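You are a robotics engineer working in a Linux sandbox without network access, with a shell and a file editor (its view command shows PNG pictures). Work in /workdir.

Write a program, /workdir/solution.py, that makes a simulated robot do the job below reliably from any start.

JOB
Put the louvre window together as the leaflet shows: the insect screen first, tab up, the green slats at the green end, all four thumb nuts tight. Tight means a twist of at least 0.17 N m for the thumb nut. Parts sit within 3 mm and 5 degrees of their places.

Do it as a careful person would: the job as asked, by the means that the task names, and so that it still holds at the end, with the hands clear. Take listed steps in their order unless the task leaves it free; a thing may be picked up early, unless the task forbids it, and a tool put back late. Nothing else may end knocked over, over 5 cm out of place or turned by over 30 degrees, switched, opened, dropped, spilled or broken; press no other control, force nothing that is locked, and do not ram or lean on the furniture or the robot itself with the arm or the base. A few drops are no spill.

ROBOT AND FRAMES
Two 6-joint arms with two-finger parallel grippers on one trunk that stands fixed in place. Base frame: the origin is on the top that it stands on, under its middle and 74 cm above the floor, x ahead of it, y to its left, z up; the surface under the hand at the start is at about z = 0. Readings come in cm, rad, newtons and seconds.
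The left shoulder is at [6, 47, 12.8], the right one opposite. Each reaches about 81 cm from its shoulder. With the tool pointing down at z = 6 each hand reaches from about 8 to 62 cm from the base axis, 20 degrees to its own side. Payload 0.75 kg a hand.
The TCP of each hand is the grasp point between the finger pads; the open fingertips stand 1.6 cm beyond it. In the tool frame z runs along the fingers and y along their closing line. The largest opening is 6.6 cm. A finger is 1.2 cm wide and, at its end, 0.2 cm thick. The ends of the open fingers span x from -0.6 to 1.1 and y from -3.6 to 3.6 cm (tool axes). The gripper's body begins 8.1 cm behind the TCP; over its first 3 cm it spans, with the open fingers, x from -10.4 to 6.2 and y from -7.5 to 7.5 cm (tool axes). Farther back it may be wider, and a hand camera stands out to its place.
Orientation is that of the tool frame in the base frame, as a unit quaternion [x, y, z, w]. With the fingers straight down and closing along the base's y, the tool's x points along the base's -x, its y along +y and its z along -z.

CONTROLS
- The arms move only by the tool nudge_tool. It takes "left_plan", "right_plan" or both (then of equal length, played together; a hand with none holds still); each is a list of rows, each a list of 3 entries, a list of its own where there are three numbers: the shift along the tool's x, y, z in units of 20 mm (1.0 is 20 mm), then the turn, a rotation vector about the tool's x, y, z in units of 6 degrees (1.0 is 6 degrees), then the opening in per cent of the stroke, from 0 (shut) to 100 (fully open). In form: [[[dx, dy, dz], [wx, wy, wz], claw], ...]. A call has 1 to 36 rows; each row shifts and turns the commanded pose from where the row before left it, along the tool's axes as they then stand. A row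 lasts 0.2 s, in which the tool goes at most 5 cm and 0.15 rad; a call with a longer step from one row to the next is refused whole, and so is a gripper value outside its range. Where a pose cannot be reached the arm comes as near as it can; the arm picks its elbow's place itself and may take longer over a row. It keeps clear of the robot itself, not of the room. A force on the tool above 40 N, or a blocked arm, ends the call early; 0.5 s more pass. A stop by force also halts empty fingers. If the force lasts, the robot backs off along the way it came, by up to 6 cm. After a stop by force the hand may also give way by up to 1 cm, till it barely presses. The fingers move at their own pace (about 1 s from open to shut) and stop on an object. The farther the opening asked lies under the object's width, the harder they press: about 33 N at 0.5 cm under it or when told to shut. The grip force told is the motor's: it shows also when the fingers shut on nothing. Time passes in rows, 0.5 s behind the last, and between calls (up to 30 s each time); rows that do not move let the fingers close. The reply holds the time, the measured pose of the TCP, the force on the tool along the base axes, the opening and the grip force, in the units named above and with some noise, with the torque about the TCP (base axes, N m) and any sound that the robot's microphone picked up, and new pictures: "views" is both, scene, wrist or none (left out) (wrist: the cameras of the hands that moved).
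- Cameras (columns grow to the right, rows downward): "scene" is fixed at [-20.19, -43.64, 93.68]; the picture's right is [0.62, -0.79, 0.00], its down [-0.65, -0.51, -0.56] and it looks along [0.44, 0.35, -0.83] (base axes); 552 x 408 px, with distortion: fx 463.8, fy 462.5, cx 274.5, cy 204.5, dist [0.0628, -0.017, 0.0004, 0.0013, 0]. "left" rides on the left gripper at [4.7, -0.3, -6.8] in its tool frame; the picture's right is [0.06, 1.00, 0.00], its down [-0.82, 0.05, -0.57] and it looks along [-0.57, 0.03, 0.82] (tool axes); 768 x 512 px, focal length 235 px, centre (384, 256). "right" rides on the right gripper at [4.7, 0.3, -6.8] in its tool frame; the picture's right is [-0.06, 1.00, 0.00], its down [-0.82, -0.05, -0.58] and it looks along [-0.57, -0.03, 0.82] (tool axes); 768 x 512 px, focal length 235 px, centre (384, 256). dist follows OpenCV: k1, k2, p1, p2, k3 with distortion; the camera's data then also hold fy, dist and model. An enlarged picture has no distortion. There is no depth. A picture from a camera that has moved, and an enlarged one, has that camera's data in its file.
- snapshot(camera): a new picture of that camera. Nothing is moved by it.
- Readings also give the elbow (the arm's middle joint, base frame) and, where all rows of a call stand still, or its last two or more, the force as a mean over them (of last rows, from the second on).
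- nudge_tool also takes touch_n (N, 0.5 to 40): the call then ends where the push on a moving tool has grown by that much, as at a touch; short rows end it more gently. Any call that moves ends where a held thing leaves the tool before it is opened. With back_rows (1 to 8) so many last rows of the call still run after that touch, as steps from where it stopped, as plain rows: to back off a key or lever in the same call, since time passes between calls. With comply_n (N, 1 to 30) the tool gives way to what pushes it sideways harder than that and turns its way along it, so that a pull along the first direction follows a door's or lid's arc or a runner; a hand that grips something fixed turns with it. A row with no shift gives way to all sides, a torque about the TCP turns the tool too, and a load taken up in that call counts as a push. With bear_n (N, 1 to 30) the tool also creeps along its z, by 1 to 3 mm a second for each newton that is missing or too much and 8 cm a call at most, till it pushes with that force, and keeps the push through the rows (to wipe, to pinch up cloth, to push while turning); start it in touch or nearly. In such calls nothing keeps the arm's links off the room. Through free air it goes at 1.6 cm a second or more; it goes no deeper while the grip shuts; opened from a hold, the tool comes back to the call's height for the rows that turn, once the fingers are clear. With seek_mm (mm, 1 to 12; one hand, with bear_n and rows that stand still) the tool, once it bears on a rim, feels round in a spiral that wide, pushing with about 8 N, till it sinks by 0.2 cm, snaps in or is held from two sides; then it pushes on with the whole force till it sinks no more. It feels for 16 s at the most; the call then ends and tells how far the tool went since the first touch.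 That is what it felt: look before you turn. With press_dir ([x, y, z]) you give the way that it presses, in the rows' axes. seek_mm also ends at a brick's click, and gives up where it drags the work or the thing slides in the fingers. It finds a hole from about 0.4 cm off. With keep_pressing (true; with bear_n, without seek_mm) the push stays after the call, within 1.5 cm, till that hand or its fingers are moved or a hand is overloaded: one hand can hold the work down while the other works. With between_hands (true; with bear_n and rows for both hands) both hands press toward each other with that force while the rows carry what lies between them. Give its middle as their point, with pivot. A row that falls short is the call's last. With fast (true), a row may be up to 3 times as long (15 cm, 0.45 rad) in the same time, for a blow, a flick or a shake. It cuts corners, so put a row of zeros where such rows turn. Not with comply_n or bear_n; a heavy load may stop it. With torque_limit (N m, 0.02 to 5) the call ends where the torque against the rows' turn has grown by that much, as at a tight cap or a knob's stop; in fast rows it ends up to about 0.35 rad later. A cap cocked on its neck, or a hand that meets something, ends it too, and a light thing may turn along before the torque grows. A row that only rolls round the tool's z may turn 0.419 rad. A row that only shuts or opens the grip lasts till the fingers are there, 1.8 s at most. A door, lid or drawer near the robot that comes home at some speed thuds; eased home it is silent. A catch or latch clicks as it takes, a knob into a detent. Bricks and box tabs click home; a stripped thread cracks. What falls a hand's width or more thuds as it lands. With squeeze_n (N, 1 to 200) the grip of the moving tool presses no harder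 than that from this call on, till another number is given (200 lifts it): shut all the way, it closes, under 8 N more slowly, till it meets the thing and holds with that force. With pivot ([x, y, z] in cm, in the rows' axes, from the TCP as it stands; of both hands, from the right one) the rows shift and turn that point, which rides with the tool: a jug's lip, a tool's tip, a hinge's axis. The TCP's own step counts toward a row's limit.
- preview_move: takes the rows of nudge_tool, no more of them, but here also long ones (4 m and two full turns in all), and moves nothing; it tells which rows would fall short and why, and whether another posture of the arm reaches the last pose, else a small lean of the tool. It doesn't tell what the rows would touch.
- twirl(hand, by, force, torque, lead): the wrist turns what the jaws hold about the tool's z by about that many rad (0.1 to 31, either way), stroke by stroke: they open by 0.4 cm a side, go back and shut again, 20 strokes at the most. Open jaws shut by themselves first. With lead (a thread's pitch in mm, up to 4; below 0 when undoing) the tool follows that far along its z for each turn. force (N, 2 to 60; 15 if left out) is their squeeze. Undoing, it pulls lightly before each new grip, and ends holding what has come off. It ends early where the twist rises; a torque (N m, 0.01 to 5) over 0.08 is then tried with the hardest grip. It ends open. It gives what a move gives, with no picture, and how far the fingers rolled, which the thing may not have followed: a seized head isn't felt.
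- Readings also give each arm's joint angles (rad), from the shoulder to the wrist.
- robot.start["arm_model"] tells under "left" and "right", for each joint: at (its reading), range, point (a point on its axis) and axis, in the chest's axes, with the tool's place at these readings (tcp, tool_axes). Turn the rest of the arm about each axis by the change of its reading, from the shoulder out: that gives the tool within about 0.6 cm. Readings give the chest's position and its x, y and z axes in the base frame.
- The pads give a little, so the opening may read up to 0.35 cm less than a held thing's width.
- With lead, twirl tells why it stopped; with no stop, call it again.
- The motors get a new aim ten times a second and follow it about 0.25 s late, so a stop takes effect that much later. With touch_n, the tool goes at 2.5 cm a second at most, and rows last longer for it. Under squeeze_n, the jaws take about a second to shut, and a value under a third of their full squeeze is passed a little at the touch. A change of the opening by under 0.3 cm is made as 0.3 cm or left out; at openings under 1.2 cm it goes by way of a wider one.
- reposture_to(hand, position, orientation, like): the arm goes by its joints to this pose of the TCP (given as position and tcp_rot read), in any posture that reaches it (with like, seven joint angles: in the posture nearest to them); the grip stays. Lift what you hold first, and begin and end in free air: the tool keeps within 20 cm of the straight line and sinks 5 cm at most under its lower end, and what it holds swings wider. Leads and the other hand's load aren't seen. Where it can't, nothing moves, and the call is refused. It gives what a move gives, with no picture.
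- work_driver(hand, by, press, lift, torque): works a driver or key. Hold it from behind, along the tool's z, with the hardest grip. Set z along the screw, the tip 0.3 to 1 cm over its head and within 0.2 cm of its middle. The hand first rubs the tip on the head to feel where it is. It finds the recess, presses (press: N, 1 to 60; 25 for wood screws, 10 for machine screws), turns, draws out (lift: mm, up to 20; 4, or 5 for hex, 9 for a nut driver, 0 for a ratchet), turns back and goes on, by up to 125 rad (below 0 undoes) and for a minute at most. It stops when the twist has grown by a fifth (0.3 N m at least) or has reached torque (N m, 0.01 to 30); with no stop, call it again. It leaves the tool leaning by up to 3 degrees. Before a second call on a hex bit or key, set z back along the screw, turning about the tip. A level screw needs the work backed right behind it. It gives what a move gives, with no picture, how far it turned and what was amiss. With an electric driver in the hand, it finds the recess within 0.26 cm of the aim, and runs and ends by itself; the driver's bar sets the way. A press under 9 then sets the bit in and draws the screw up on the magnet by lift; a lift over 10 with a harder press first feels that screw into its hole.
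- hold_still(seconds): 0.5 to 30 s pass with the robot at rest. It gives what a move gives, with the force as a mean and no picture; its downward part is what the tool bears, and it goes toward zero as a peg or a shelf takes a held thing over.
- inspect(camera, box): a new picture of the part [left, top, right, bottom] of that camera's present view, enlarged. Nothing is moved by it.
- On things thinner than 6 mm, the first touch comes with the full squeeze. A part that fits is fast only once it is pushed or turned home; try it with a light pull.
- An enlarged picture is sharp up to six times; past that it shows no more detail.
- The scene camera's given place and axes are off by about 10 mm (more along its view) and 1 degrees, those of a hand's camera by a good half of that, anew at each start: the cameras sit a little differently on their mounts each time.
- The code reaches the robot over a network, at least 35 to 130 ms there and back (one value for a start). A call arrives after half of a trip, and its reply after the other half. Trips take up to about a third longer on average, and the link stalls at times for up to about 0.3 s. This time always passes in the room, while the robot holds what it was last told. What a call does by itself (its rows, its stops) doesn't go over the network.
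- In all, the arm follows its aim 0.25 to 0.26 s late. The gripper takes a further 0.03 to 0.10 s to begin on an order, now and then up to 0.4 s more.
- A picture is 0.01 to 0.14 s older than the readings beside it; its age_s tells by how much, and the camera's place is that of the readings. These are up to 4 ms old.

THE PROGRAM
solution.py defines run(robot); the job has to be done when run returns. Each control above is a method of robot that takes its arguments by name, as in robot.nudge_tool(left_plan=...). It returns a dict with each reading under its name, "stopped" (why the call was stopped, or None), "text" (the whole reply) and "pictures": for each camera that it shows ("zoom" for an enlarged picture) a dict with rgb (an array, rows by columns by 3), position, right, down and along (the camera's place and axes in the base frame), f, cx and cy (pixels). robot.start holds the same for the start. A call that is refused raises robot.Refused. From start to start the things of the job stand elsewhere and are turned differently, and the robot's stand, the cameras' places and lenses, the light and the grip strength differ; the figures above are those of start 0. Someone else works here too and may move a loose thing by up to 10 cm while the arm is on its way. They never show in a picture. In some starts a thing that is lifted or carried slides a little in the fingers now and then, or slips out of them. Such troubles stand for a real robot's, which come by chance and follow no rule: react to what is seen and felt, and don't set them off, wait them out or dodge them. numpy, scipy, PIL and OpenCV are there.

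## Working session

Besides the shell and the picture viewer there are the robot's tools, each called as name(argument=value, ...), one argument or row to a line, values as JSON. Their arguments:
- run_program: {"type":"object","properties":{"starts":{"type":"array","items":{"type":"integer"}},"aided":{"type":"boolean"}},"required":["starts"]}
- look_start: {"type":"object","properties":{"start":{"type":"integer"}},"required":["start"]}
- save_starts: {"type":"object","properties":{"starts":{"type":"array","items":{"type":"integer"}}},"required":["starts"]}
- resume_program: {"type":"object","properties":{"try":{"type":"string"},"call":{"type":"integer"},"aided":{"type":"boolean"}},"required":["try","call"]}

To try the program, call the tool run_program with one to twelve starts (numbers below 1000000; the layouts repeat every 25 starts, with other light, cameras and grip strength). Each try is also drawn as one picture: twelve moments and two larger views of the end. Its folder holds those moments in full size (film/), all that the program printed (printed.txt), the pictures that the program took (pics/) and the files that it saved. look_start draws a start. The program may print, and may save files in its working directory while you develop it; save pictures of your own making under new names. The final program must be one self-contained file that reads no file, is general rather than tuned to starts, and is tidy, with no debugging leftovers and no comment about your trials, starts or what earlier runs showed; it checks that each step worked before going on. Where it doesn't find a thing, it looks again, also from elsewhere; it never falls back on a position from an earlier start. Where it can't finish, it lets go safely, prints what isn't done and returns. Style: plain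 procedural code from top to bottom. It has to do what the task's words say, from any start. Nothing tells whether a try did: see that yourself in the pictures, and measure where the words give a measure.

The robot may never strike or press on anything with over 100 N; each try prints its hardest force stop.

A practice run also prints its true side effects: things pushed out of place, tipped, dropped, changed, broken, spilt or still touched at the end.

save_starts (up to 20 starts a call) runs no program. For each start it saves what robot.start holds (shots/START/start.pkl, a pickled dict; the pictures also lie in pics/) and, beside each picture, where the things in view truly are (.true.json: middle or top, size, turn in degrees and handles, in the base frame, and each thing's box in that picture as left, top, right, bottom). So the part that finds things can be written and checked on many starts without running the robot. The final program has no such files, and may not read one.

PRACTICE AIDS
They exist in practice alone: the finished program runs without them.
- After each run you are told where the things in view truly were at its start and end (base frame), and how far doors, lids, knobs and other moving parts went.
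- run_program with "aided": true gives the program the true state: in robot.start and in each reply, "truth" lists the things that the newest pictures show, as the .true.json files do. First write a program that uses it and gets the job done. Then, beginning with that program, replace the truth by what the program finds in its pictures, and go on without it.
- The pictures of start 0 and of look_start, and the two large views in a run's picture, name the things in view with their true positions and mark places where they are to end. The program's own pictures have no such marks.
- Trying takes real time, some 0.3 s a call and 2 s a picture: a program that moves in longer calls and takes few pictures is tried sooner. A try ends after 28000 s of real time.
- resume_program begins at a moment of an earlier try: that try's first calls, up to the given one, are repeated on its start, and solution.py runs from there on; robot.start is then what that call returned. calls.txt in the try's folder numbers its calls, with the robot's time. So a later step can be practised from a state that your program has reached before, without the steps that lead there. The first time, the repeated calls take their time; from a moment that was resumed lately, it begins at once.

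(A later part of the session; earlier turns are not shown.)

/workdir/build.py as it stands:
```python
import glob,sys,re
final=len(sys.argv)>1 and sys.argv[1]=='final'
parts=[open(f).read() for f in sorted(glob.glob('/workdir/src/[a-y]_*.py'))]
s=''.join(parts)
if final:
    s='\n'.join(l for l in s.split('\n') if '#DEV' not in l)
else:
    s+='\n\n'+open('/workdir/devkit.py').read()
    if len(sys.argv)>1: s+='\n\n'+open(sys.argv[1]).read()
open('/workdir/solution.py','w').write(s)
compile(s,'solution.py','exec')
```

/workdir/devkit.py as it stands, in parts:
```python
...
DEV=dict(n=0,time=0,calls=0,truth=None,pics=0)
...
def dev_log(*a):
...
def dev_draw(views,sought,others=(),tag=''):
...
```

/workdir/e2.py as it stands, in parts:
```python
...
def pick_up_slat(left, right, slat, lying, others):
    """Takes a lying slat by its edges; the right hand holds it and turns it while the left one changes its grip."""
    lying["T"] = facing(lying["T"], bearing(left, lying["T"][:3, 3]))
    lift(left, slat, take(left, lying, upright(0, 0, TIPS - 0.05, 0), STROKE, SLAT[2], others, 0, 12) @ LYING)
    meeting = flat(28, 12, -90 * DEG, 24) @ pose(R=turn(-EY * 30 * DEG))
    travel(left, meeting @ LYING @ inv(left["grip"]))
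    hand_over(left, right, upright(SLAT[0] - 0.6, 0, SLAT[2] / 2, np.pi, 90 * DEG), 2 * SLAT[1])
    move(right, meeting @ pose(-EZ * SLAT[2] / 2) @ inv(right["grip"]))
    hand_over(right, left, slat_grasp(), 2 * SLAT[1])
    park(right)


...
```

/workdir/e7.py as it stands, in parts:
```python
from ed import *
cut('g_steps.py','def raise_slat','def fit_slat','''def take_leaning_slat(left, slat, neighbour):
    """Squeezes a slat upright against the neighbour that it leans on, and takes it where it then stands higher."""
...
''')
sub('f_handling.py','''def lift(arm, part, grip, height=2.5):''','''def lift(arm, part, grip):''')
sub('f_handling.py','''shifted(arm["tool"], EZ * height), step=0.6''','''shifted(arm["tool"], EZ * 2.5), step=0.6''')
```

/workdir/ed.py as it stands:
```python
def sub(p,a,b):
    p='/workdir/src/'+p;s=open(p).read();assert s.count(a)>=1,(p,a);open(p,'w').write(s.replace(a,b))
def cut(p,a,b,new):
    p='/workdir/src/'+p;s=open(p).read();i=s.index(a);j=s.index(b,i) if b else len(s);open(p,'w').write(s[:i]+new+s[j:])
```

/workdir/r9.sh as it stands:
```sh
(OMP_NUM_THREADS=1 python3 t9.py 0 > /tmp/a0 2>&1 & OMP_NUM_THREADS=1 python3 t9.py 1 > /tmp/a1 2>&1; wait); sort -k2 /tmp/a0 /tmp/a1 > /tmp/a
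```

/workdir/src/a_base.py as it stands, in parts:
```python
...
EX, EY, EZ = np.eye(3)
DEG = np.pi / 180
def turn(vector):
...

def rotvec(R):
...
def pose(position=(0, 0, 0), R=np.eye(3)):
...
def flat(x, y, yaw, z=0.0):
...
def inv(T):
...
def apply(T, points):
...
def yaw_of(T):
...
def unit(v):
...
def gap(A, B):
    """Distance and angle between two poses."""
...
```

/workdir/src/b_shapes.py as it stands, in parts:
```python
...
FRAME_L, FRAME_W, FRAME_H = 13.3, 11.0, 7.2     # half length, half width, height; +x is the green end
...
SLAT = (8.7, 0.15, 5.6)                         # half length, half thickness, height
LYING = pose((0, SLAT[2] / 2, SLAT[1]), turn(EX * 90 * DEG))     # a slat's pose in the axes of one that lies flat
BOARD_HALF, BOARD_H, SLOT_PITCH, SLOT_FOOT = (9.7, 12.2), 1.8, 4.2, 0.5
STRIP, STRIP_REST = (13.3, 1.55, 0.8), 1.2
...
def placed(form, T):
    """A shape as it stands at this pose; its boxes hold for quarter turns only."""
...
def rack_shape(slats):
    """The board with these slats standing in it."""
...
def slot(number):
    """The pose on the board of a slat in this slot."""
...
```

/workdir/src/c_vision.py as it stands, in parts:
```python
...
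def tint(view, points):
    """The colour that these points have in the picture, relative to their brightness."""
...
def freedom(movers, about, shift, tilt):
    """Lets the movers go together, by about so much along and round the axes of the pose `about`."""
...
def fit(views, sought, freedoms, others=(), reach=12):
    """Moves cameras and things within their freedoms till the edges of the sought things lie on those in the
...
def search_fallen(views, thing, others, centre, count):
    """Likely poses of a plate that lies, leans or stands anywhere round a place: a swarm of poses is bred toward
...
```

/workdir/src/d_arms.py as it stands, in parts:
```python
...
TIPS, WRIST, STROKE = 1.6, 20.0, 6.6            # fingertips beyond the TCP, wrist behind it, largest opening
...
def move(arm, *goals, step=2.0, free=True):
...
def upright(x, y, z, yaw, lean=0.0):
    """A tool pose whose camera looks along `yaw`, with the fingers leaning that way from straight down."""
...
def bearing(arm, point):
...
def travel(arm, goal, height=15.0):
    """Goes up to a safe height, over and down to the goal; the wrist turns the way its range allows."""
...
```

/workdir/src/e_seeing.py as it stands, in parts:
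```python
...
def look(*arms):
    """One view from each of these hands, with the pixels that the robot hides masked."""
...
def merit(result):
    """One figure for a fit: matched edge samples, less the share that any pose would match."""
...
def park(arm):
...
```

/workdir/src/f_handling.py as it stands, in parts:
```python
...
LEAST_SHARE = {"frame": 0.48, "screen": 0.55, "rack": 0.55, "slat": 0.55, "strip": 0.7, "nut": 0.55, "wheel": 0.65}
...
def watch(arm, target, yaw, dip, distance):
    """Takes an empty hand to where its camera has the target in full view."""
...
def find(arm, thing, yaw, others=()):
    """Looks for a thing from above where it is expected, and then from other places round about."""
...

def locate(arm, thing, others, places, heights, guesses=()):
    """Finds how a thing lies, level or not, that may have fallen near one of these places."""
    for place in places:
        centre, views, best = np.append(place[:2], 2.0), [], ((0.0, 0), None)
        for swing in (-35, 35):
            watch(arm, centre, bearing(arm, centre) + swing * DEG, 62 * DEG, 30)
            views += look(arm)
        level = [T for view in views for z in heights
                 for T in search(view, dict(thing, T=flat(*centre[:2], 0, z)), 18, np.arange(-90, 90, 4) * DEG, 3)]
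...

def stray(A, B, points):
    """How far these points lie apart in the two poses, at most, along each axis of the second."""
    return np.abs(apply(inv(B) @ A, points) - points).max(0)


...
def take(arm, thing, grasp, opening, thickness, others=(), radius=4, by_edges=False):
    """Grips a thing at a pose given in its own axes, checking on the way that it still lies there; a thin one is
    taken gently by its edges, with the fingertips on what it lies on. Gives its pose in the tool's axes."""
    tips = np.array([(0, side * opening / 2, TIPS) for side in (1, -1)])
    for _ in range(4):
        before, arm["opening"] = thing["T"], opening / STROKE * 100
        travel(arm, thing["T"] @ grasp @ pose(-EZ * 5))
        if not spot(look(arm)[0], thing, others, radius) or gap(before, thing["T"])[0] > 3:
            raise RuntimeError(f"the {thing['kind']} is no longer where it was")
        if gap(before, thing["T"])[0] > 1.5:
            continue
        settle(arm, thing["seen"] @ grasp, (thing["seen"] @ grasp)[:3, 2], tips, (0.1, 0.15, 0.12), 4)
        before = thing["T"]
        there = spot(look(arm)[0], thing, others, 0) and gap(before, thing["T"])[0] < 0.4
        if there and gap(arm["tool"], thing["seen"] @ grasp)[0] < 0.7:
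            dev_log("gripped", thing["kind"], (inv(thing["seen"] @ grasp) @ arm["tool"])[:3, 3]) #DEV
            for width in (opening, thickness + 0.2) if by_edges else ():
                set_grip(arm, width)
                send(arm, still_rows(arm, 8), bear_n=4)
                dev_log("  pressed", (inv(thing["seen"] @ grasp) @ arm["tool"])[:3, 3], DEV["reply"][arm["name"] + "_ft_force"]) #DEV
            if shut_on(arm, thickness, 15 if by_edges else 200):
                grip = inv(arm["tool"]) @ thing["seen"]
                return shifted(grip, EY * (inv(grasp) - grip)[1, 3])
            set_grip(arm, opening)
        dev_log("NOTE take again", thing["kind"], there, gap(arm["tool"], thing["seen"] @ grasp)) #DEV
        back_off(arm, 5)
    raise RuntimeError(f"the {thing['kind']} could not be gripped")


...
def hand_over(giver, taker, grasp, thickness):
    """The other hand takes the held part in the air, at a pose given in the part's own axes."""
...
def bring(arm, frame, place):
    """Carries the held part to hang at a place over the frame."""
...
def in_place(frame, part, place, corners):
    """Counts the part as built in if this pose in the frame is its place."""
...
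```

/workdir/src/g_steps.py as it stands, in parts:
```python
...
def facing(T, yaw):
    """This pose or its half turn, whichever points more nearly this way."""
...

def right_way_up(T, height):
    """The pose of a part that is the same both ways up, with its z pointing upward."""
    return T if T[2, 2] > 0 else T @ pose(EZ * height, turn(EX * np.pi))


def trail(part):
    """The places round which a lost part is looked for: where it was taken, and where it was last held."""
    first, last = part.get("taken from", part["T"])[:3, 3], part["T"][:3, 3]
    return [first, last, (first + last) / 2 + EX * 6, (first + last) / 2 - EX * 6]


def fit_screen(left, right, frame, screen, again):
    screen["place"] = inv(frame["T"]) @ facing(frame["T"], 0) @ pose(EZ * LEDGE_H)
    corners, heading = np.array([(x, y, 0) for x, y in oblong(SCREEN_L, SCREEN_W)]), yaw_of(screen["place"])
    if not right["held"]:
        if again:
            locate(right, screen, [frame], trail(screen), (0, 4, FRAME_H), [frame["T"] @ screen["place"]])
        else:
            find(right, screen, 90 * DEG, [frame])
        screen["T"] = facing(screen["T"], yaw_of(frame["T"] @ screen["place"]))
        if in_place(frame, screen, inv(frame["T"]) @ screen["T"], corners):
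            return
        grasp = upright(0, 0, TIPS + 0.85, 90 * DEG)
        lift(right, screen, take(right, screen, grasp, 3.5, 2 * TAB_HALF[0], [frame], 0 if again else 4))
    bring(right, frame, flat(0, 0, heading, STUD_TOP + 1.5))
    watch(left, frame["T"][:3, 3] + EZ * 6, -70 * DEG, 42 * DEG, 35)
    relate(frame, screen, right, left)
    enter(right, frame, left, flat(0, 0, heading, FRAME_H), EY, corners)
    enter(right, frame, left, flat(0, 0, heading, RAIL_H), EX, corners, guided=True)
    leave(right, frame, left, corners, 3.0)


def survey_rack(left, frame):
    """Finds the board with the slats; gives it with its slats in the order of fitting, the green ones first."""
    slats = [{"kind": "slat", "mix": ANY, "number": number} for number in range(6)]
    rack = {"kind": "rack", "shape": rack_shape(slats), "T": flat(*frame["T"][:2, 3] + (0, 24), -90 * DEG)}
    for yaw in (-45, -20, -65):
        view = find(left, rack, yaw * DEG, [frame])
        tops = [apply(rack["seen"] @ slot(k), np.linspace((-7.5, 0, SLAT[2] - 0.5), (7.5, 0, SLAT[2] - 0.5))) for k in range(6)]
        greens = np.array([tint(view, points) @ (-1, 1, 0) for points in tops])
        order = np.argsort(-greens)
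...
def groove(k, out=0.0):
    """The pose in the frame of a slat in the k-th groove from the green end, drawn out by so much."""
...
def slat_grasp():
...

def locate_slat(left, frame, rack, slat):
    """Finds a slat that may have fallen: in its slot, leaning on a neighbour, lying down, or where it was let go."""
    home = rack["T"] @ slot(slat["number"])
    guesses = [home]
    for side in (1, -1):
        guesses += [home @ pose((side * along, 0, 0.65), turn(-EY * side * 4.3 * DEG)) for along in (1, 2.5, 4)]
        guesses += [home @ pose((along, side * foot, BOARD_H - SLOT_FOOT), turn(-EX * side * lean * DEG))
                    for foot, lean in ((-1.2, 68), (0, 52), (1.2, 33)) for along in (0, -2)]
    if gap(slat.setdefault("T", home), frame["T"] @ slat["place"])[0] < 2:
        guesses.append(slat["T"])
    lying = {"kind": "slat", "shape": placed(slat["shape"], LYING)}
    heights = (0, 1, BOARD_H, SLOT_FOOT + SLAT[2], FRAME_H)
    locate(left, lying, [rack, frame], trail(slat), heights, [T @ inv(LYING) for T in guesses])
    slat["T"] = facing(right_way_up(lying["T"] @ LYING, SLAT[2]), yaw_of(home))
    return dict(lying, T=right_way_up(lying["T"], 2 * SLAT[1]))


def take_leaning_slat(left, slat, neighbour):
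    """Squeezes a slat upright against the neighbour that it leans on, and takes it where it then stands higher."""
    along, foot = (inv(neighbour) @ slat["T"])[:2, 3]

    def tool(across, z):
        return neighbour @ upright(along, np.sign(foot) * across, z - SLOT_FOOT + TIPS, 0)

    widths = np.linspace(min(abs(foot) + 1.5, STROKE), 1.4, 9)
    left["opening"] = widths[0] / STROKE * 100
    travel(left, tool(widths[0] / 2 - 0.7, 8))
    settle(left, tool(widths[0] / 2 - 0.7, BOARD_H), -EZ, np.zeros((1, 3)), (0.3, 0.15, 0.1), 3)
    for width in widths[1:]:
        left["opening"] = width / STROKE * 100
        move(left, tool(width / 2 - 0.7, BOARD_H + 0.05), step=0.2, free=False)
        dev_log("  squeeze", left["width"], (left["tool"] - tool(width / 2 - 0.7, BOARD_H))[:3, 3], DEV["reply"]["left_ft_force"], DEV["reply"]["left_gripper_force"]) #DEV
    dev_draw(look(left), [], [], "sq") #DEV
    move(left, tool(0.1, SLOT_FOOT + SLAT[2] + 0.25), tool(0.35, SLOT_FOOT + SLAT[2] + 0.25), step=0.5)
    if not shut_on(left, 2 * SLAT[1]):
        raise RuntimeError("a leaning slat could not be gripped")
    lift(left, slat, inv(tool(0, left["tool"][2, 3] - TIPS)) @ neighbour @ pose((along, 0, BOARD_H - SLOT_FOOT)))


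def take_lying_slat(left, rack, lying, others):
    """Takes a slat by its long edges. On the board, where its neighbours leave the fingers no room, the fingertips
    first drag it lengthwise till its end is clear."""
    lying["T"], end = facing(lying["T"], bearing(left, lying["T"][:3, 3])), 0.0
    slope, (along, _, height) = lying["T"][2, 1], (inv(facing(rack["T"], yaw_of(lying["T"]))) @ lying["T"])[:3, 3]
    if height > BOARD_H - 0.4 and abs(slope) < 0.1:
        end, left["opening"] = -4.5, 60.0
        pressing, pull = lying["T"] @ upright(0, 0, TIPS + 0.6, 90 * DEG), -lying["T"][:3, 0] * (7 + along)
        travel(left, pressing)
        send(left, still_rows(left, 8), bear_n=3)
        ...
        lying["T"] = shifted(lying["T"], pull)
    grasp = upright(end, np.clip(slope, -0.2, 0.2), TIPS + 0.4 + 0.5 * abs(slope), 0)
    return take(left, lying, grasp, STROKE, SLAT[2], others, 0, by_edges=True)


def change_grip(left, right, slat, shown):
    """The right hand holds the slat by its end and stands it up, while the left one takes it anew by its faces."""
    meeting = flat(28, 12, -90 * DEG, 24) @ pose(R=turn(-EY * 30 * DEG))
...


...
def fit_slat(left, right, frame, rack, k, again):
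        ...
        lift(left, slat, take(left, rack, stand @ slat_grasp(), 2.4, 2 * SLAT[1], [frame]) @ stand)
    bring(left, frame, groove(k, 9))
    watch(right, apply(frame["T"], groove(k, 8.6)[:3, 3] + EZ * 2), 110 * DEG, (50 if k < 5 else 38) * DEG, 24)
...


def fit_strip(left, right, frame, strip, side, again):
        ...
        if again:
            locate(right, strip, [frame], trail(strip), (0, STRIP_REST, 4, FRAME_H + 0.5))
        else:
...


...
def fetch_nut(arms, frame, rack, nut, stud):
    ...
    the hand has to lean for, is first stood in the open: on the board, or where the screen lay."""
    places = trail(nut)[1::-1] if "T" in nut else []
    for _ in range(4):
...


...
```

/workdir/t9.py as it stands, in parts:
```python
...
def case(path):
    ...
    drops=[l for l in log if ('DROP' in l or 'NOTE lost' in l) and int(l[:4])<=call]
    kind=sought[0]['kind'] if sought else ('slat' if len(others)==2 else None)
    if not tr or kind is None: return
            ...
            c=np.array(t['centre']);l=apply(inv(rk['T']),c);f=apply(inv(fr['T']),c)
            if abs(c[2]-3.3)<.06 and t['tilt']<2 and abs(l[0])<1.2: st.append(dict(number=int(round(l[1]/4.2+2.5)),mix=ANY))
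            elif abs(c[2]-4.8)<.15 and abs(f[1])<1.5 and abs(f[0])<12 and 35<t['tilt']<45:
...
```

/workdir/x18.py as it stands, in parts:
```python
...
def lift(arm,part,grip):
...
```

```bash
cd /workdir && cat > t10.py <<'EOF'
import sys
sys.argv=['x'];__name__='m'
exec(open('/workdir/t9.py').read())
for p in sorted(glob.glob('/workdir/runs/*/o/*loc.pkl')):
    views,sought,others,tr=pickle.load(open(p,'rb'))
    if tr and (not sought or sought[0]['kind']=='slat') and not case(p): print(p[14:-7],[o['kind'] for o in others],[(t['centre'],t['tilt']) for t in tr if t['name'].endswith(' slat') and not (abs(t['centre'][2]-3.3)<.06 and t['tilt']<2) and t['centre'][1]>5][:2])
EOF
python3 t10.py | cut -c1-150 | head -40
```

```text
040_start8/o/0119_2 ['rack', 'frame', 'screen'] []
041_start8/o/0119_2 ['rack', 'frame', 'screen'] [([16.5, 22.2, 3.3], 5), ([18.8, 22.0, 3.5], 53)]
041_start8/o/0146_6 ['rack', 'frame', 'screen'] [([16.5, 22.2, 3.3], 5), ([18.8, 22.0, 3.5], 53)]
042_start8/o/0119_2 ['rack', 'frame', 'screen'] [([16.5, 22.2, 3.3], 5), ([18.8, 22.0, 3.5], 53)]
042_start8/o/0145_6 ['rack', 'frame', 'screen'] [([16.5, 22.0, 3.3], 4), ([21.0, 21.6, 3.3], 4)]
043_start8/o/0119_2 ['rack', 'frame', 'screen'] [([16.5, 22.2, 3.3], 5), ([18.8, 22.0, 3.5], 53)]
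044_start8/o/0128_5 ['rack', 'frame', 'screen'] [([25.2, 21.1, 3.3], 5), ([22.9, 21.8, 3.5], 52)]
044_start8/o/0165_0 ['rack', 'frame', 'screen'] [([22.8, 21.2, 2.3], 90), ([22.2, 21.8, 2.0], 90)]
044_start8/o/0171_1 ['rack', 'frame', 'screen'] [([22.8, 21.2, 2.3], 90), ([22.2, 21.8, 2.0], 90)]
044_start8/o/0221_2 ['rack', 'frame', 'screen'] [([22.8, 21.2, 2.3], 90), ([22.2, 21.8, 2.0], 90)]
044_start8/o/0245_6 ['rack', 'frame', 'screen'] [([22.8, 21.2, 2.3], 90), ([22.2, 21.8, 2.0], 90)]
044_start8/o/0295_7 ['rack', 'frame', 'screen'] [([22.8, 21.2, 2.3], 90), ([22.2, 21.8, 2.0], 90)]
044_start8/o/0301_8 ['rack', 'frame', 'screen'] [([22.8, 21.2, 2.3], 90), ([22.2, 21.8, 2.0], 90)]
044_start8/o/0307_9 ['rack', 'frame', 'screen'] [([22.8, 21.2, 2.3], 90), ([22.2, 21.8, 2.0], 90)]
045_start8/o/0128_5 ['rack', 'frame', 'screen'] [([25.2, 21.1, 3.3], 5), ([22.9, 21.8, 3.5], 52)]
045_start8/o/0271_4 ['rack', 'frame', 'screen', 'slat', 'slat'] [([13.2, 23.0, 1.2], 112), ([25.2, 21.1, 3.3], 4)]
045_start8/o/0297_8 ['rack', 'frame', 'screen', 'slat', 'slat'] [([13.2, 23.0, 1.2], 112), ([25.2, 21.1, 3.3], 4)]
045_start8/o/0322_2 ['rack', 'frame', 'screen', 'slat', 'slat'] [([13.2, 23.0, 1.2], 112), ([25.2, 21.1, 3.3], 4)]
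045_start8/o/0348_6 ['rack', 'frame', 'screen', 'slat', 'slat'] [([13.2, 23.0, 1.2], 112), ([25.2, 21.1, 3.3], 4)]
045_start8/o/0374_0 ['rack', 'frame', 'screen', 'slat', 'slat'] [([13.2, 23.0, 1.2], 112), ([25.2, 21.1, 3.3], 4)]
046_start8/o/0128_5 ['rack', 'frame', 'screen'] [([25.2, 21.1, 3.3], 4), ([22.1, 21.8, 2.0], 90)]
046_start8/o/0257_7 ['rack', 'frame', 'screen'] [([25.3, 20.8, 3.3], 2), ([22.4, 21.5, 2.0], 90)]
047_start8/o/0128_5 ['rack', 'frame', 'screen'] [([25.2, 21.1, 3.3], 5), ([22.9, 21.7, 3.5], 52)]
047_start8/o/0216_4 ['rack', 'frame', 'screen', 'slat'] [([25.2, 21.1, 3.3], 4), ([29.0, 20.6, 3.3], 5)]
047_start8/o/0303_3 ['rack', 'frame', 'screen', 'slat', 'slat'] [([13.6, 22.8, 1.3], 115), ([29.0, 20.6, 3.3], 4)]
047_start8/o/0335_8 ['rack', 'frame', 'screen', 'slat', 'slat'] [([13.7, 22.8, 1.3], 115), ([29.0, 20.6, 3.3], 4)]
047_start8/o/0415_8 ['rack', 'frame', 'screen', 'slat', 'slat', 'slat'] [([22.7, 22.0, 2.0], 90), ([29.0, 20.6, 3.3], 4)]
047_start8/o/0541_4 ['rack', 'frame', 'screen', 'slat', 'slat', 'slat', 'slat'] [([28.3, 22.7, 4.0], 5), ([36.4, 20.8, 3.3], 4)]
047_start8/o/0605_4 ['rack', 'frame', 'screen', 'slat', 'slat', 'slat', 'slat'] [([27.7, 23.6, 4.0], 5), ([35.7, 21.7, 3.3], 4)]
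047_start8/o/0634_8 ['rack', 'frame', 'screen', 'slat', 'slat', 'slat', 'slat'] [([27.6, 24.0, 4.0], 5), ([35.6, 21.8, 3.3], 4)]
054_start12/o/0155_2 ['rack', 'frame'] [([29.1, 22.0, 3.3], 5), ([26.7, 22.6, 3.6], 52)]
054_start12/o/0178_6 ['rack', 'frame'] [([29.1, 22.0, 3.3], 5), ([26.7, 22.6, 3.6], 52)]
059_start84/o/0187_7 ['rack', 'frame'] [([28.3, 14.5, 6.1], 10), ([43.6, 21.0, 3.3], 4)]
059_start84/o/0213_1 ['rack', 'frame'] [([47.8, 20.9, 3.3], 4), ([28.3, 14.7, 6.1], 10)]
059_start84/o/0219_2 ['rack', 'frame'] [([47.8, 20.9, 3.3], 4), ([28.3, 14.7, 6.1], 10)]
059_start84/o/0241_6 ['rack', 'frame'] [([47.8, 20.9, 3.3], 4), ([28.3, 14.7, 6.1], 10)]
059_start84/o/0247_7 ['rack', 'frame'] [([47.8, 20.9, 3.3], 4), ([28.3, 14.7, 6.1], 10)]
059_start84/o/0253_8 ['rack', 'frame'] [([47.8, 20.9, 3.3], 4), ([28.3, 14.7, 6.1], 10)]
059_start84/o/0279_2 ['rack', 'frame'] [([48.0, 21.3, 3.3], 4), ([28.3, 14.9, 6.1], 10)]
059_start84/o/0285_3 ['rack', 'frame'] [([48.0, 21.3, 3.3], 4), ([28.3, 14.9, 6.1], 10)]
```

```bash
cd /workdir && sed -i "s/abs(c\[2\]-3.3)<.06 and t\['tilt'\]<2 and abs(l\[0\])<1.2/abs(c[2]-3.3)<.06 and t['tilt']<6 and abs(l[0])<1.5/" t9.py && sed -i "s/if sought else ('slat' if len(others)==2 else None)/if sought else ('slat' if len(others)>=2 else None)/" t9.py && sh r9.sh; grep -c OK /tmp/a; grep "slat" /tmp/a | grep -v "OK  059_8[12]\|OK  059_77" | sed 's/np.float64//'
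```

```text
79
OK  041_8 0119_2 slat [18.8, 22.0, 3.5] 53 d2 0.70 183 e0.3 # 3 wrong ((0.42), 79) 2s
OK  044_8 0128_5 slat [22.9, 21.8, 3.5] 52 d2 0.92 145 e0.3 # 6 wrong ((0.39), 60) 2s
OK  045_8 0128_5 slat [22.9, 21.8, 3.5] 52 d2 0.92 145 e0.3 # 1 wrong ((0.41), 79) 2s
OK  045_8 0271_4 slat [13.2, 23.0, 1.2] 112 d4 0.93 230 e0.3 # 7 wrong None 2s
OK  045_8 0297_8 slat [13.2, 23.0, 1.2] 112 d4 0.92 230 e0.2 # 3 wrong None 2s
OK  045_8 0348_6 slat [13.2, 23.0, 1.2] 112 d4 0.92 230 e0.3 # 7 wrong None 2s
OK  045_8 0374_0 slat [13.2, 23.0, 1.2] 112 d4 0.92 230 e0.3 # 7 wrong None 2s
OK  046_8 0128_5 slat [22.1, 21.8, 2.0] 90 d1 0.87 221 e0.4 # 2 wrong None 2s
OK  046_8 0190_6 slat [22.3, 21.7, 2.0] 90 d1 0.83 220 e0.4 # 2 wrong None 2s
OK  046_8 0257_7 slat [22.4, 21.5, 2.0] 90 d1 0.92 143 e0.3 # 2 wrong None 2s
OK  046_8 0318_8 slat [22.5, 21.3, 2.0] 90 d1 0.83 218 e0.4 # 3 wrong None 2s
OK  046_8 0385_9 slat [22.6, 21.2, 2.0] 90 d2 0.83 219 e0.5 # 3 wrong None 2s
OK  047_8 0128_5 slat [22.9, 21.7, 3.5] 52 d2 0.93 145 e0.3 # 8 wrong ((0.41), 102) 2s
OK  047_8 0216_4 slat [31.4, 20.5, 3.5] 52 d2 0.90 145 e0.3 # 4 wrong ((0.83), 103) 2s
OK  047_8 0303_3 slat [13.6, 22.8, 1.3] 115 d3 0.93 230 e0.3 # 6 wrong None 2s
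OK  047_8 0335_8 slat [13.7, 22.8, 1.3] 115 d3 0.92 230 e0.3 # 7 wrong None 2s
OK  047_8 0415_8 slat [22.7, 22.0, 2.0] 90 d3 0.92 227 e0.4 # 5 wrong ((0.62), 205) 2s
OK  047_8 0541_4 slat [28.3, 22.7, 4.0] 5 d2 0.89 146 e0.4 # 9 wrong ((0.77), 161) 2s
OK  047_8 0605_4 slat [27.7, 23.6, 4.0] 5 d4 0.88 137 e0.3 # 2 wrong ((0.65), 232) 3s
OK  047_8 0634_8 slat [27.6, 24.0, 4.0] 5 d4 0.89 130 e0.4 # 5 wrong ((0.7), 227) 2s
OK  054_12 0155_2 slat [26.7, 22.6, 3.6] 52 d2 0.94 147 e0.3 # 7 wrong None 3s
OK  059_84 0149_1 slat [28.1, 14.3, 6.1] 10 d8 0.76 214 e0.6 # 5 wrong None 3s
OK  059_84 0155_2 slat [28.1, 14.3, 6.1] 10 d2 0.81 216 e0.6 # 6 wrong ((0.7), 198) 2s
OK  059_84 0161_3 slat [28.1, 14.3, 6.1] 10 d8 0.83 161 e0.6 # 5 wrong ((0.62), 157) 2s
OK  059_84 0187_7 slat [28.3, 14.5, 6.1] 10 d7 0.74 215 e0.5 # 5 wrong None 2s
OK  059_84 0213_1 slat [28.3, 14.7, 6.1] 10 d7 0.73 214 e0.5 # 6 wrong None 2s
OK  059_84 0219_2 slat [28.3, 14.7, 6.1] 10 d16 0.79 181 e0.5 # 6 wrong ((0.54), 163) 2s
OK  059_84 0247_7 slat [28.3, 14.7, 6.1] 10 d7 0.79 187 e0.5 # 9 wrong ((0.33), 140) 2s
OK  059_84 0253_8 slat [28.3, 14.7, 6.1] 10 d5 0.84 218 e0.5 # 7 wrong ((0.54), 221) 2s
OK  059_84 0279_2 slat [28.3, 14.9, 6.1] 10 d7 0.69 211 e0.6 # 8 wrong None 2s
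OK  059_84 0291_4 slat [28.3, 14.9, 6.1] 10 d19 0.91 130 e0.7 # 5 wrong ((0.6), 144) 2s
OK  059_84 0297_5 slat [28.3, 14.9, 6.1] 10 d9 0.83 229 e0.6 # 0 wrong None 2s
OK  059_89 0151_2 slat [26.8, 20.8, 3.5] 52 d3 0.93 143 e0.6 # 4 wrong None 2s
OK  059_89 0327_1 slat [42.5, 20.7, 4.3] 19 d2 0.95 150 e0.8 # 6 wrong ((0.65), 185) 2s
BAD 047_8 0502_8 slat [29.5, 21.6, 4.0] 6 d1 0.75 163 e2.6 # 2 wrong ((0.76), 155) 2s
BAD 047_8 0691_8 slat [35.8, 21.4, 4.6] 0 d0 0.74 142 e25.0 # 3 wrong ((0.74), 142) 2s
BAD 059_84 0285_3 slat [28.3, 14.9, 6.1] 10 d22 0.92 96 e17.7 # 6 wrong ((0.92), 96) 2s
```

```bash
cd /workdir && python3 - <<'EOF'
from ed import *
cut('f_handling.py','def locate(','def stray(','''def right_way_up(T, height):
    """The pose of a part that is the same both ways up, with its z pointing upward."""
    return T if T[2, 2] > 0 else T @ pose(EZ * height, turn(EX * np.pi))


def fit_freely(views, thing, guess, others):
    """Fits a thing that may lie any way to these views; gives the result and its pose."""
    eyes, trial = [dict(view) for view in views], dict(thing, T=guess)
    for reach, play in ((12, 1.0), (6, 0.5)):
        freedoms = [freedom([trial], trial["T"], 0.7 * play, np.array([10, 4, 3]) * DEG * play)]
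        freedoms += [freedom([eye], eye["tool"], 0.1 * play, 0.2 * DEG * play) for eye in eyes]
        result = fit(eyes, [trial], freedoms, others, reach)[0]
    face = apply(trial["T"], [(x, y, 0.2) for x in range(-7, 8) for y in (-2, -1, 0, 1, 2)])
    square = [eye for eye in eyes if abs(unit(eye["T"][:3, 3] - trial["T"][:3, 3]) @ trial["T"][:3, 2]) > 0.3]
    wood = thing["kind"] == "slat" and any(tint(eye, face) @ (1, 0, -1) > 0.28 for eye in square)
    dev_log("  locate", result, trial["T"][:3, 3], rotvec(trial["T"][:3, :3]) / DEG, "wood" * wood) #DEV
    return (0.0, 0) if wood or result[1] < 50 else result, trial["T"]


def locate(arm, thing, others, guesses=()):
    """Finds how a part lies, level or not, that may have fallen between where it was taken and where it was last."""
    first, last = thing.get("taken from", thing["T"])[:3, 3], thing["T"][:3, 3]
    thickness = thing["shape"]["boxes"][0, 1, 2]
    for place in (last, first, (first + last) / 2 + EX * 6, (first + last) / 2 - EX * 6):
        centre, views = np.append(place[:2], 2.0), []
        for swing in (-35, 35):
            watch(arm, centre, bearing(arm, centre) + swing * DEG, 62 * DEG, 30)
            views += look(arm)
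        near = [T for T in (*guesses, *search_fallen(views, thing, others, centre, 12)) if gap(T, pose(centre))[0] < 20]
        fits = [((0.0, 0), thing["T"])] + [fit_freely(views, thing, T, others) for T in near]
        result, T = max(fits, key=lambda item: merit(item[0]))
        dev_draw(views, [dict(thing, T=T)], others, "loc") #DEV
        if result[0] > max(LEAST_SHARE[thing["kind"]], 0.66):
            T = right_way_up(T, thickness)
            thing["T"] = flat(*apply(T, EZ * thickness)[:2], yaw_of(T)) if T[2, 3] < 0.3 and T[2, 2] > 0.9 else T
            dev_log("NOTE located", thing["kind"], result, T[:3, 3], rotvec(T[:3, :3]) / DEG) #DEV
            return
    raise RuntimeError(f"the {thing['kind']} was not found")


''')
sub('f_handling.py','''    taken gently by its edges, with the fingertips on what it lies on. Gives its pose in the tool's axes."""''','''    taken gently by its edges, with the fingertips past them or on what it lies on. Gives its pose in the tool's axes."""''')
sub('f_handling.py','if by_edges else ():','if by_edges and grasp[2, 3] > TIPS else ():')
cut('g_steps.py','def right_way_up','def fit_screen','')
sub('g_steps.py','locate(right, screen, [frame], trail(screen), (0, 4, FRAME_H), [frame["T"] @ screen["place"]])','locate(right, screen, [frame], [frame["T"] @ screen["place"]])')
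sub('g_steps.py','locate(right, strip, [frame], trail(strip), (0, STRIP_REST, 4, FRAME_H + 0.5))','locate(right, strip, [frame], [frame["T"] @ strip["place"]])')
cut('g_steps.py','def locate_slat','def take_leaning_slat','''def locate_slat(left, frame, rack, slat):
    """Finds a slat that may have fallen; gives it also in the axes of one that lies flat."""
    home = rack["T"] @ slot(slat["number"])
    last, first = slat.get("T", home) @ inv(LYING), slat.get("taken from", home) @ inv(LYING)
    lying = {"kind": "slat", "shape": placed(slat["shape"], LYING), "T": last, "taken from": first}
    locate(left, lying, [rack, frame], [T @ inv(LYING) for T in (home, frame["T"] @ slat["place"])])
    slat["T"] = facing(right_way_up(lying["T"] @ LYING, SLAT[2]), yaw_of(home))
    return lying


''')
cut('g_steps.py','''    lying["T"], end = facing''','''    if height > BOARD_H''','''    lying["T"] = facing(lying["T"], bearing(left, lying["T"][:3, 3]))
    slope, (along, _, height) = lying["T"][2, 1], (inv(facing(rack["T"], yaw_of(lying["T"]))) @ lying["T"])[:3, 3]
    grasp = upright(0, np.clip(slope, -0.2, 0.2), TIPS + 0.4 + 0.5 * abs(slope), 0)
''')
sub('g_steps.py','''    if height > BOARD_H - 0.4 and abs(slope) < 0.1:
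        end, left["opening"] = -4.5, 60.0''','''    if abs(height - BOARD_H) < 0.5 and lying["T"][2, 2] > 0.99:
        grasp, left["opening"] = upright(-4.5, 0, TIPS - 0.9, 0), 60.0''')
sub('g_steps.py','''    grasp = upright(end, np.clip(slope, -0.2, 0.2), TIPS + 0.4 + 0.5 * abs(slope), 0)
''','')
cut('g_steps.py','def change_grip','    bring(left, frame, groove(k, 9))','''def change_grip(left, right, slat):
    """The right hand holds the slat by its end and stands it up, while the left one takes it anew by its faces."""
    meeting, standing = flat(28, 12, -90 * DEG, 24) @ pose(R=turn(-EY * 30 * DEG)), pose(-EZ * SLAT[2] / 2)
    if left["held"]:
        travel(left, meeting @ (LYING if left["width"] > 2 else standing) @ inv(left["grip"]))
        hand_over(left, right, upright(SLAT[0] - 0.6, 0, SLAT[2] / 2, np.pi, 90 * DEG), 2 * SLAT[1])
    move(right, meeting @ standing @ inv(right["grip"]))
    hand_over(right, left, slat_grasp(), 2 * SLAT[1])
    slat["badly held"] = False
    park(right)


def recover_slat(left, rack, slat, lying, standing, others):
    """Gets a slat into the left hand, whether it stands, leans on one of those that stand, or lies."""
    top, slat["badly held"] = apply(slat["T"], EZ * SLAT[2]), True
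    props = [T for T in (rack["T"] @ slot(other["number"]) for other in standing) if abs(apply(inv(T), top)[1]) < 1.2]
    if props and top[2] > BOARD_H + 1.2 and slat["T"][2, 3] < BOARD_H + 1:
        take_leaning_slat(left, slat, props[0])
    elif slat["T"][2, 2] > np.cos(40 * DEG):
        slat["badly held"] = False
        lift(left, slat, take(left, slat, slat_grasp(), 2.4, 2 * SLAT[1], others, 0))
    else:
        lift(left, slat, take_lying_slat(left, rack, lying, others) @ LYING)


def fit_slat(left, right, frame, rack, k, again):
    slat, ends = rack["slats"][k], np.array([(e * SLAT[0], 0, 0) for e in (1, -1)])
    if not again:
        rack["shape"], stand = rack_shape(rack["slats"][k:]), slot(slat["number"])
        lift(left, slat, take(left, rack, stand @ slat_grasp(), 2.4, 2 * SLAT[1], [frame]) @ stand)
    elif not left["held"] and not right["held"]:
        rack["shape"] = rack_shape(rack["slats"][k + 1:])
        find(left, rack, -60 * DEG, [frame])
        lying = locate_slat(left, frame, rack, slat)
        if in_place(frame, slat, inv(frame["T"]) @ slat["T"], ends + EZ * SLAT[2]):
            return
        recover_slat(left, rack, slat, lying, rack["slats"][k + 1:], [rack, frame])
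    if slat.get("badly held"):
        change_grip(left, right, slat)
''')
sub('g_steps.py','places = trail(nut)[1::-1] if "T" in nut else []','places = [nut[key][:3, 3] for key in ("T", "taken from") if key in nut]')
EOF
grep -n "trail\|STRIP_REST" src/*; (echo "SEED=5;FAR=0.2;KINDS=dict(slat=0.5)"; cat xdrop.py) > x18.py && python3 build.py x18.py
```

```text
src/b_shapes.py:21:STRIP, STRIP_REST = (13.3, 1.55, 0.8), 1.2
src/h_run.py:69:            strip = {"kind": "strip", "shape": strip_shape(), "T": flat(36, frame["T"][1, 3] - 36, 0, STRIP_REST)}
```

```bash
cd /workdir && python3 - <<'EOF'
from ed import *
sub('g_steps.py','''    grasp = upright(0, np.clip(slope, -0.2, 0.2), TIPS + 0.4 + 0.5 * abs(slope), 0)
''','XX') if 0 else None
print(open('src/g_steps.py').read().split('def take_lying_slat')[1].split('def change_grip')[0])
EOF
```

```text
(left, rack, lying, others):
    """Takes a slat by its long edges. On the board, where its neighbours leave the fingers no room, the fingertips
    first drag it lengthwise till its end is clear."""
    lying["T"] = facing(lying["T"], bearing(left, lying["T"][:3, 3]))
    slope, (along, _, height) = lying["T"][2, 1], (inv(facing(rack["T"], yaw_of(lying["T"]))) @ lying["T"])[:3, 3]
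    grasp = upright(0, np.clip(slope, -0.2, 0.2), TIPS + 0.4 + 0.5 * abs(slope), 0)
    if abs(height - BOARD_H) < 0.5 and lying["T"][2, 2] > 0.99:
        grasp, left["opening"] = upright(-4.5, 0, TIPS - 0.9, 0), 60.0
        pressing, pull = lying["T"] @ upright(0, 0, TIPS + 0.6, 90 * DEG), -lying["T"][:3, 0] * (7 + along)
        travel(left, pressing)
        send(left, still_rows(left, 8), bear_n=3)
        dev_log("  bearing", (inv(pressing) @ left["tool"])[:3, 3], DEV["reply"]["left_ft_force"]) #DEV
        follow(left, straight(left["tool"], shifted(left["tool"], pull), 0.4), free=False, bear_n=3)
        dev_log("  dragged", (inv(pressing) @ left["tool"])[:3, 3], DEV["reply"]["left_ft_force"]) #DEV
        lying["T"] = shifted(lying["T"], pull)
    return take(left, lying, grasp, STROKE, SLAT[2], others, 0, by_edges=True)
```

```bash
cd /workdir && python3 - <<'EOF'
from ed import *
sub('g_steps.py','''    if abs(height - BOARD_H) < 0.5 and lying["T"][2, 2] > 0.99:''','''    if height > BOARD_H + 1:
        grasp = upright(0, 0, TIPS - 0.4, 0)
    elif height > BOARD_H - 0.4 and lying["T"][2, 2] > 0.99:''')
EOF
python3 build.py x18.py
```

```text
(no output)
```

run_program(
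  starts=[77,81,82,84,89],
  aided=true,
)

```text
start 77: the program ran to its end; ended at 1577 s after 780 calls; force stops 0; side effects: none; picture: runs/060_start77/film.png
truly, at the start (base frame, cm): louvre frame middle [34.0, -1.9, 4.4], turned -88.0 degrees; insect screen middle [26.7, -23.7, 1.0], turned -86.0 degrees; white slat middle [20.5, 21.5, 3.3], turned -90.0 degrees; white slat middle [28.9, 21.5, 3.3], turned -90.0 degrees; white slat middle [33.1, 21.5, 3.3], turned -90.0 degrees; white slat middle [41.5, 21.5, 3.3], turned -90.0 degrees; green slat middle [24.7, 21.5, 3.3], turned -90.0 degrees; green slat middle [37.3, 21.5, 3.3], turned -90.0 degrees; cover strip middle [39.1, -38.9, 1.6], turned -85.0 degrees; cover strip middle [39.6, -45.1, 1.6], turned -85.0 degrees; thumb nut middle [8.6, 23.8, 0.8], turned 42.0 degrees; thumb nut middle [24.5, 37.7, 0.8], turned -95.0 degrees; thumb nut middle [46.5, 32.4, 0.8], turned -130.0 degrees; thumb nut middle [39.1, 41.1, 0.8], turned 157.0 degrees; slat board middle [31.0, 21.5, 0.9], turned -90.0 degrees; corroded impeller middle [26.0, 48.0, 1.2], turned -70.0 degrees
truly, at the end (base frame, cm): louvre frame middle [24.0, -4.1, 4.4], turned -178.0 degrees; insect screen middle [24.2, -4.1, 1.5], turned -178.0 degrees; white slat middle [24.1, -6.0, 4.8], turned 2.0 degrees; white slat middle [23.9, -2.1, 4.8], turned 2.0 degrees; white slat middle [23.9, 1.8, 4.8], turned 2.0 degrees; white slat middle [23.7, 5.7, 4.8], turned 2.0 degrees; green slat middle [24.3, -13.8, 4.8], turned 2.0 degrees; green slat middle [24.2, -9.9, 4.8], turned 2.0 degrees; cover strip middle [33.5, -3.7, 7.6], turned 2.0 degrees; cover strip middle [14.5, -4.4, 7.6], turned 2.0 degrees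; thumb nut middle [14.2, 5.6, 8.8], turned -10.0 degrees; thumb nut middle [14.9, -14.4, 8.8], turned -178.0 degrees; thumb nut middle [33.8, -13.8, 8.8], turned 147.0 degrees; thumb nut middle [33.2, 6.2, 8.8], turned 58.0 degrees; slat board middle [30.9, 21.5, 0.9], turned -90.0 degrees; strip rest middle [39.3, -42.0, 0.6], turned -85.0 degrees
The louvre window is together.
 108 DROP slat [25 24 13] ((26.80 21.50 3.40) -90 52 (1.60 5.30))
 216 DROP slat [23 11 15] ((21.70 10.30 7) -94 17 (1.80 12.20))
 690 retry the nut is no longer where it was

start 81: the program ran to its end; ended at 1648 s after 829 calls; force stops 0; side effects: none; picture: runs/060_start81/film.png
truly, at the start (base frame, cm): louvre frame middle [25.3, -4.4, 4.4], turned -89.0 degrees; insect screen middle [28.1, -25.7, 1.0], turned -90.0 degrees; white slat middle [15.5, 20.5, 3.3], turned -84.0 degrees; white slat middle [23.9, 21.3, 3.3], turned -84.0 degrees; white slat middle [28.0, 21.7, 3.3], turned -84.0 degrees; white slat middle [36.4, 22.5, 3.3], turned -84.0 degrees; green slat middle [19.7, 20.9, 3.3], turned -84.0 degrees; green slat middle [32.2, 22.1, 3.3], turned -84.0 degrees; cover strip middle [33.0, -41.3, 1.6], turned -94.0 degrees; cover strip middle [32.6, -47.5, 1.6], turned -94.0 degrees; thumb nut middle [24.9, 40.5, 0.8], turned 141.0 degrees; thumb nut middle [12.3, 36.5, 0.8], turned -117.0 degrees; thumb nut middle [28.4, 35.6, 0.8], turned -102.0 degrees; thumb nut middle [53.2, 24.1, 0.8], turned -161.0 degrees; slat board middle [26.0, 21.5, 0.9], turned -84.0 degrees; leaflet middle [54.6, -10.6, 13.3], turned -91.0 degrees
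truly, at the end (base frame, cm): louvre frame middle [24.9, -4.8, 4.4], turned -176.0 degrees; insect screen middle [25.0, -4.7, 1.5], turned -176.0 degrees; white slat middle [25.1, -6.7, 4.8], turned 4.0 degrees; white slat middle [24.7, -2.8, 4.8], turned 4.0 degrees; white slat middle [24.5, 1.1, 4.8], turned 4.0 degrees; white slat middle [24.3, 5.0, 4.8], turned 4.0 degrees; green slat middle [25.5, -14.5, 4.8], turned 4.0 degrees; green slat middle [25.2, -10.6, 4.8], turned 4.0 degrees; cover strip middle [34.4, -4.1, 7.6], turned 3.0 degrees; cover strip middle [15.5, -5.3, 7.6], turned 3.0 degrees; thumb nut middle [16.0, -15.3, 8.8], turned 63.0 degrees; thumb nut middle [35.0, -14.2, 8.8], turned -103.0 degrees; thumb nut middle [33.7, 5.8, 8.8], turned -168.0 degrees; thumb nut middle [14.8, 4.6, 8.8], turned 119.0 degrees; corroded impeller middle [21.0, 48.0, 1.2], turned -70.0 degrees; strip rest middle [32.8, -44.4, 0.6], turned -94.0 degrees
The louvre window is together.
 106 DROP slat [19 24 16] ((19.20 21.60 4.60) -86 0 (1.80 7.40))
 206 DROP slat [24 10 15] ((24.50 10.10 6.90) -84 16 (1.80 12.10))
 284 DROP slat [32 15 15] ((32.70 13.90 8) -84 25 (1.80 14.20))
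 380 slid strip [0.14 -0.01 -0.59] [0.15 6.49 -0.10]
 487 STOP left stopped in row 22 (left hand): the held thing left the tool; the commanded pose is now the measure
 488 lost nut [17.26 9.20 12.73] from [24.49 40.50 -0.04]
 488 retry the nut slipped out of the fingers
 632 to the board [11.77 36.24] -16 0

start 82: the program ran to its end; ended at 1747 s after 853 calls; force stops 0; side effects: none; picture: runs/060_start82/film.png
truly, at the start (base frame, cm): louvre frame middle [36.5, -4.0, 4.4], turned -88.0 degrees; insect screen middle [36.7, -26.2, 1.0], turned -93.0 degrees; white slat middle [20.5, 19.4, 3.3], turned -88.0 degrees; white slat middle [28.9, 19.7, 3.3], turned -88.0 degrees; white slat middle [33.1, 19.8, 3.3], turned -88.0 degrees; white slat middle [41.5, 20.0, 3.3], turned -88.0 degrees; green slat middle [24.7, 19.6, 3.3], turned -88.0 degrees; green slat middle [37.3, 19.9, 3.3], turned -88.0 degrees; cover strip middle [36.6, -42.9, 1.6], turned -85.0 degrees; cover strip middle [37.1, -49.1, 1.6], turned -85.0 degrees; thumb nut middle [16.1, 37.2, 0.8], turned 38.0 degrees; thumb nut middle [24.5, 33.7, 0.8], turned -82.0 degrees; thumb nut middle [34.8, 38.8, 0.8], turned -96.0 degrees; thumb nut middle [53.1, 30.5, 0.8], turned -53.0 degrees; slat board middle [31.0, 19.7, 0.9], turned -88.0 degrees; leaflet middle [65.0, -14.7, 13.3], turned -86.0 degrees
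truly, at the end (base frame, cm): louvre frame middle [24.2, -6.1, 4.4], turned 179.0 degrees; insect screen middle [24.2, -6.2, 1.5], turned 180.0 degrees; white slat middle [24.2, -8.0, 4.8], turned -1.0 degrees; white slat middle [24.2, -4.1, 4.8], turned -1.0 degrees; white slat middle [24.2, -0.2, 4.8], turned -1.0 degrees; white slat middle [24.3, 3.7, 4.8], turned -1.0 degrees; green slat middle [23.9, -15.8, 4.8], turned -1.0 degrees; green slat middle [24.0, -11.9, 4.8], turned -1.0 degrees; cover strip middle [33.6, -6.2, 7.6], turned -1.0 degrees; cover strip middle [14.6, -5.9, 7.6], turned -1.0 degrees; thumb nut middle [14.8, 4.0, 8.8], turned 26.0 degrees; thumb nut middle [14.5, -16.0, 8.8], turned -160.0 degrees; thumb nut middle [33.8, 3.8, 8.8], turned 170.0 degrees; thumb nut middle [33.5, -16.2, 8.8], turned -158.0 degrees; corroded impeller middle [26.0, 48.0, 1.2], turned -70.0 degrees; strip rest middle [36.8, -46.0, 0.6], turned -85.0 degrees
The louvre window is together.
 107 DROP slat [26 21 14] ((26.70 19.80 3.50) -88 54 (1.80 5.30))
 191 DROP slat [38 22 15] ((36.70 19.80 4.60) -87 0 (1.80 7.40))
 296 DROP slat [34 22 10] ((33.20 19.90 3.30) -88 0 (0.50 6.10))
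 324 take again slat False (0.55 0.01)
 338 slid slat [-0.64 -0.08 -0.97] [-0.79 0.20 0.49]
 360 DROP slat [38 14 15] ((37.10 12 4.60) -87 0 (1.80 7.40))
 762 to the board [17.27 36.97] -8 0

start 84: the program ran to its end; ended at 1482 s after 713 calls; force stops 0; side effects: none; picture: runs/060_start84/film.png
truly, at the start (base frame, cm): louvre frame middle [36.6, -3.6, 4.4], turned -93.0 degrees; insect screen middle [38.8, -25.4, 1.0], turned -89.0 degrees; white slat middle [26.3, 21.8, 3.3], turned -95.0 degrees; white slat middle [34.7, 21.1, 3.3], turned -95.0 degrees; white slat middle [38.8, 20.8, 3.3], turned -95.0 degrees; white slat middle [47.2, 20.1, 3.3], turned -95.0 degrees; green slat middle [30.5, 21.5, 3.3], turned -95.0 degrees; green slat middle [43.0, 20.5, 3.3], turned -95.0 degrees; cover strip middle [36.3, -39.8, 1.6], turned -79.0 degrees; cover strip middle [37.5, -45.9, 1.6], turned -79.0 degrees; thumb nut middle [17.4, 26.0, 0.8], turned -122.0 degrees; thumb nut middle [19.9, 32.0, 0.8], turned -101.0 degrees; thumb nut middle [22.7, 38.6, 0.8], turned -128.0 degrees; thumb nut middle [33.9, 38.1, 0.8], turned 160.0 degrees; slat board middle [36.7, 21.0, 0.9], turned -95.0 degrees; leaflet middle [66.3, -13.4, 13.3], turned -85.0 degrees
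truly, at the end (base frame, cm): louvre frame middle [23.7, -4.8, 4.4], turned 179.0 degrees; insect screen middle [23.8, -4.9, 1.5], turned 179.0 degrees; white slat middle [23.7, -6.7, 4.8], turned -1.0 degrees; white slat middle [23.8, -2.8, 4.8], turned -1.0 degrees; white slat middle [23.7, 1.1, 4.8], turned -1.0 degrees; white slat middle [23.8, 5.0, 4.8], turned -1.0 degrees; green slat middle [23.6, -14.5, 4.8], turned -1.0 degrees; green slat middle [23.7, -10.6, 4.8], turned -1.0 degrees; cover strip middle [33.3, -4.8, 7.6], turned -1.0 degrees; cover strip middle [14.3, -4.6, 7.6], turned -1.0 degrees; thumb nut middle [14.4, 5.3, 8.8], turned -175.0 degrees; thumb nut middle [14.1, -14.7, 8.8], turned 141.0 degrees; thumb nut middle [33.4, 5.1, 8.8], turned 51.0 degrees; corroded impeller middle [26.0, 48.0, 1.2], turned -70.0 degrees; strip rest middle [36.9, -42.8, 0.6], turned -79.0 degrees; slat board middle [36.4, 21.0, 0.9], turned -94.0 degrees
The louvre window is together.
 157 DROP slat [27 25 14] ((26.80 22.40 4.60) -93 0 (1.80 7.40))

start 89: the program ran to its end; ended at 1803 s after 873 calls; force stops 1, the hardest at 40 N; side effects: none; picture: runs/060_start89/film.png
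truly, at the start (base frame, cm): louvre frame middle [33.2, -3.0, 4.4], turned 99.0 degrees; insect screen middle [35.0, -25.2, 1.0], turned -90.0 degrees; white slat middle [20.5, 21.5, 3.3], turned -90.0 degrees; white slat middle [28.9, 21.5, 3.3], turned -90.0 degrees; white slat middle [33.1, 21.5, 3.3], turned -90.0 degrees; white slat middle [41.5, 21.5, 3.3], turned -90.0 degrees; green slat middle [24.7, 21.5, 3.3], turned -90.0 degrees; green slat middle [37.3, 21.5, 3.3], turned -90.0 degrees; cover strip middle [33.7, -37.4, 1.6], turned -86.0 degrees; cover strip middle [34.1, -43.6, 1.6], turned -86.0 degrees; thumb nut middle [18.5, 36.2, 0.8], turned 100.0 degrees; thumb nut middle [29.1, 38.3, 0.8], turned 3.0 degrees; thumb nut middle [46.3, 29.5, 0.8], turned -85.0 degrees; thumb nut middle [55.1, 32.8, 0.8], turned -174.0 degrees; slat board middle [31.0, 21.5, 0.9], turned -90.0 degrees; leaflet middle [63.1, -17.6, 13.3], turned -87.0 degrees
truly, at the end (base frame, cm): louvre frame middle [25.9, -5.5, 4.4], turned -179.0 degrees; insect screen middle [25.8, -5.5, 1.5], turned 1.0 degrees; white slat middle [26.0, -7.4, 4.8], turned 1.0 degrees; white slat middle [25.9, -3.5, 4.8], turned 1.0 degrees; white slat middle [25.8, 0.4, 4.8], turned 1.0 degrees; white slat middle [25.7, 4.3, 4.8], turned 1.0 degrees; green slat middle [26.0, -15.2, 4.8], turned 1.0 degrees; green slat middle [26.0, -11.3, 4.8], turned 1.0 degrees; cover strip middle [16.4, -5.6, 7.6], turned 1.0 degrees; cover strip middle [35.4, -5.4, 7.6], turned 1.0 degrees; thumb nut middle [35.5, -15.4, 8.8], turned 25.0 degrees; thumb nut middle [35.3, 4.6, 8.8], turned -96.0 degrees; thumb nut middle [16.5, -15.6, 8.8], turned 176.0 degrees; thumb nut middle [16.3, 4.4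, 8.8], turned 80.0 degrees; strip rest middle [33.9, -40.5, 0.6], turned -86.0 degrees; corroded impeller middle [26.0, 48.0, 1.2], turned -70.0 degrees
The louvre window is together.
 135 DROP slat [36 24 14] ((38.30 21.70 2) -91 90 (1.80 2.10))
 220 DROP slat [20 24 12] ((23.30 21.50 2) -90 90 (1.80 2.10))
 325 DROP slat [33 25 15] ((33.20 21.90 4) -90 6 (0.50 7.40))
 379 DROP slat [41 24 10] ((41.40 21.70 3.30) -90 0 (0.50 6.10))
 612 STOP right stopped in row 4 (right hand): the force on the tool passed its limit at 40 N (the readings are f
 613 retry the right hand was stopped on its way
```

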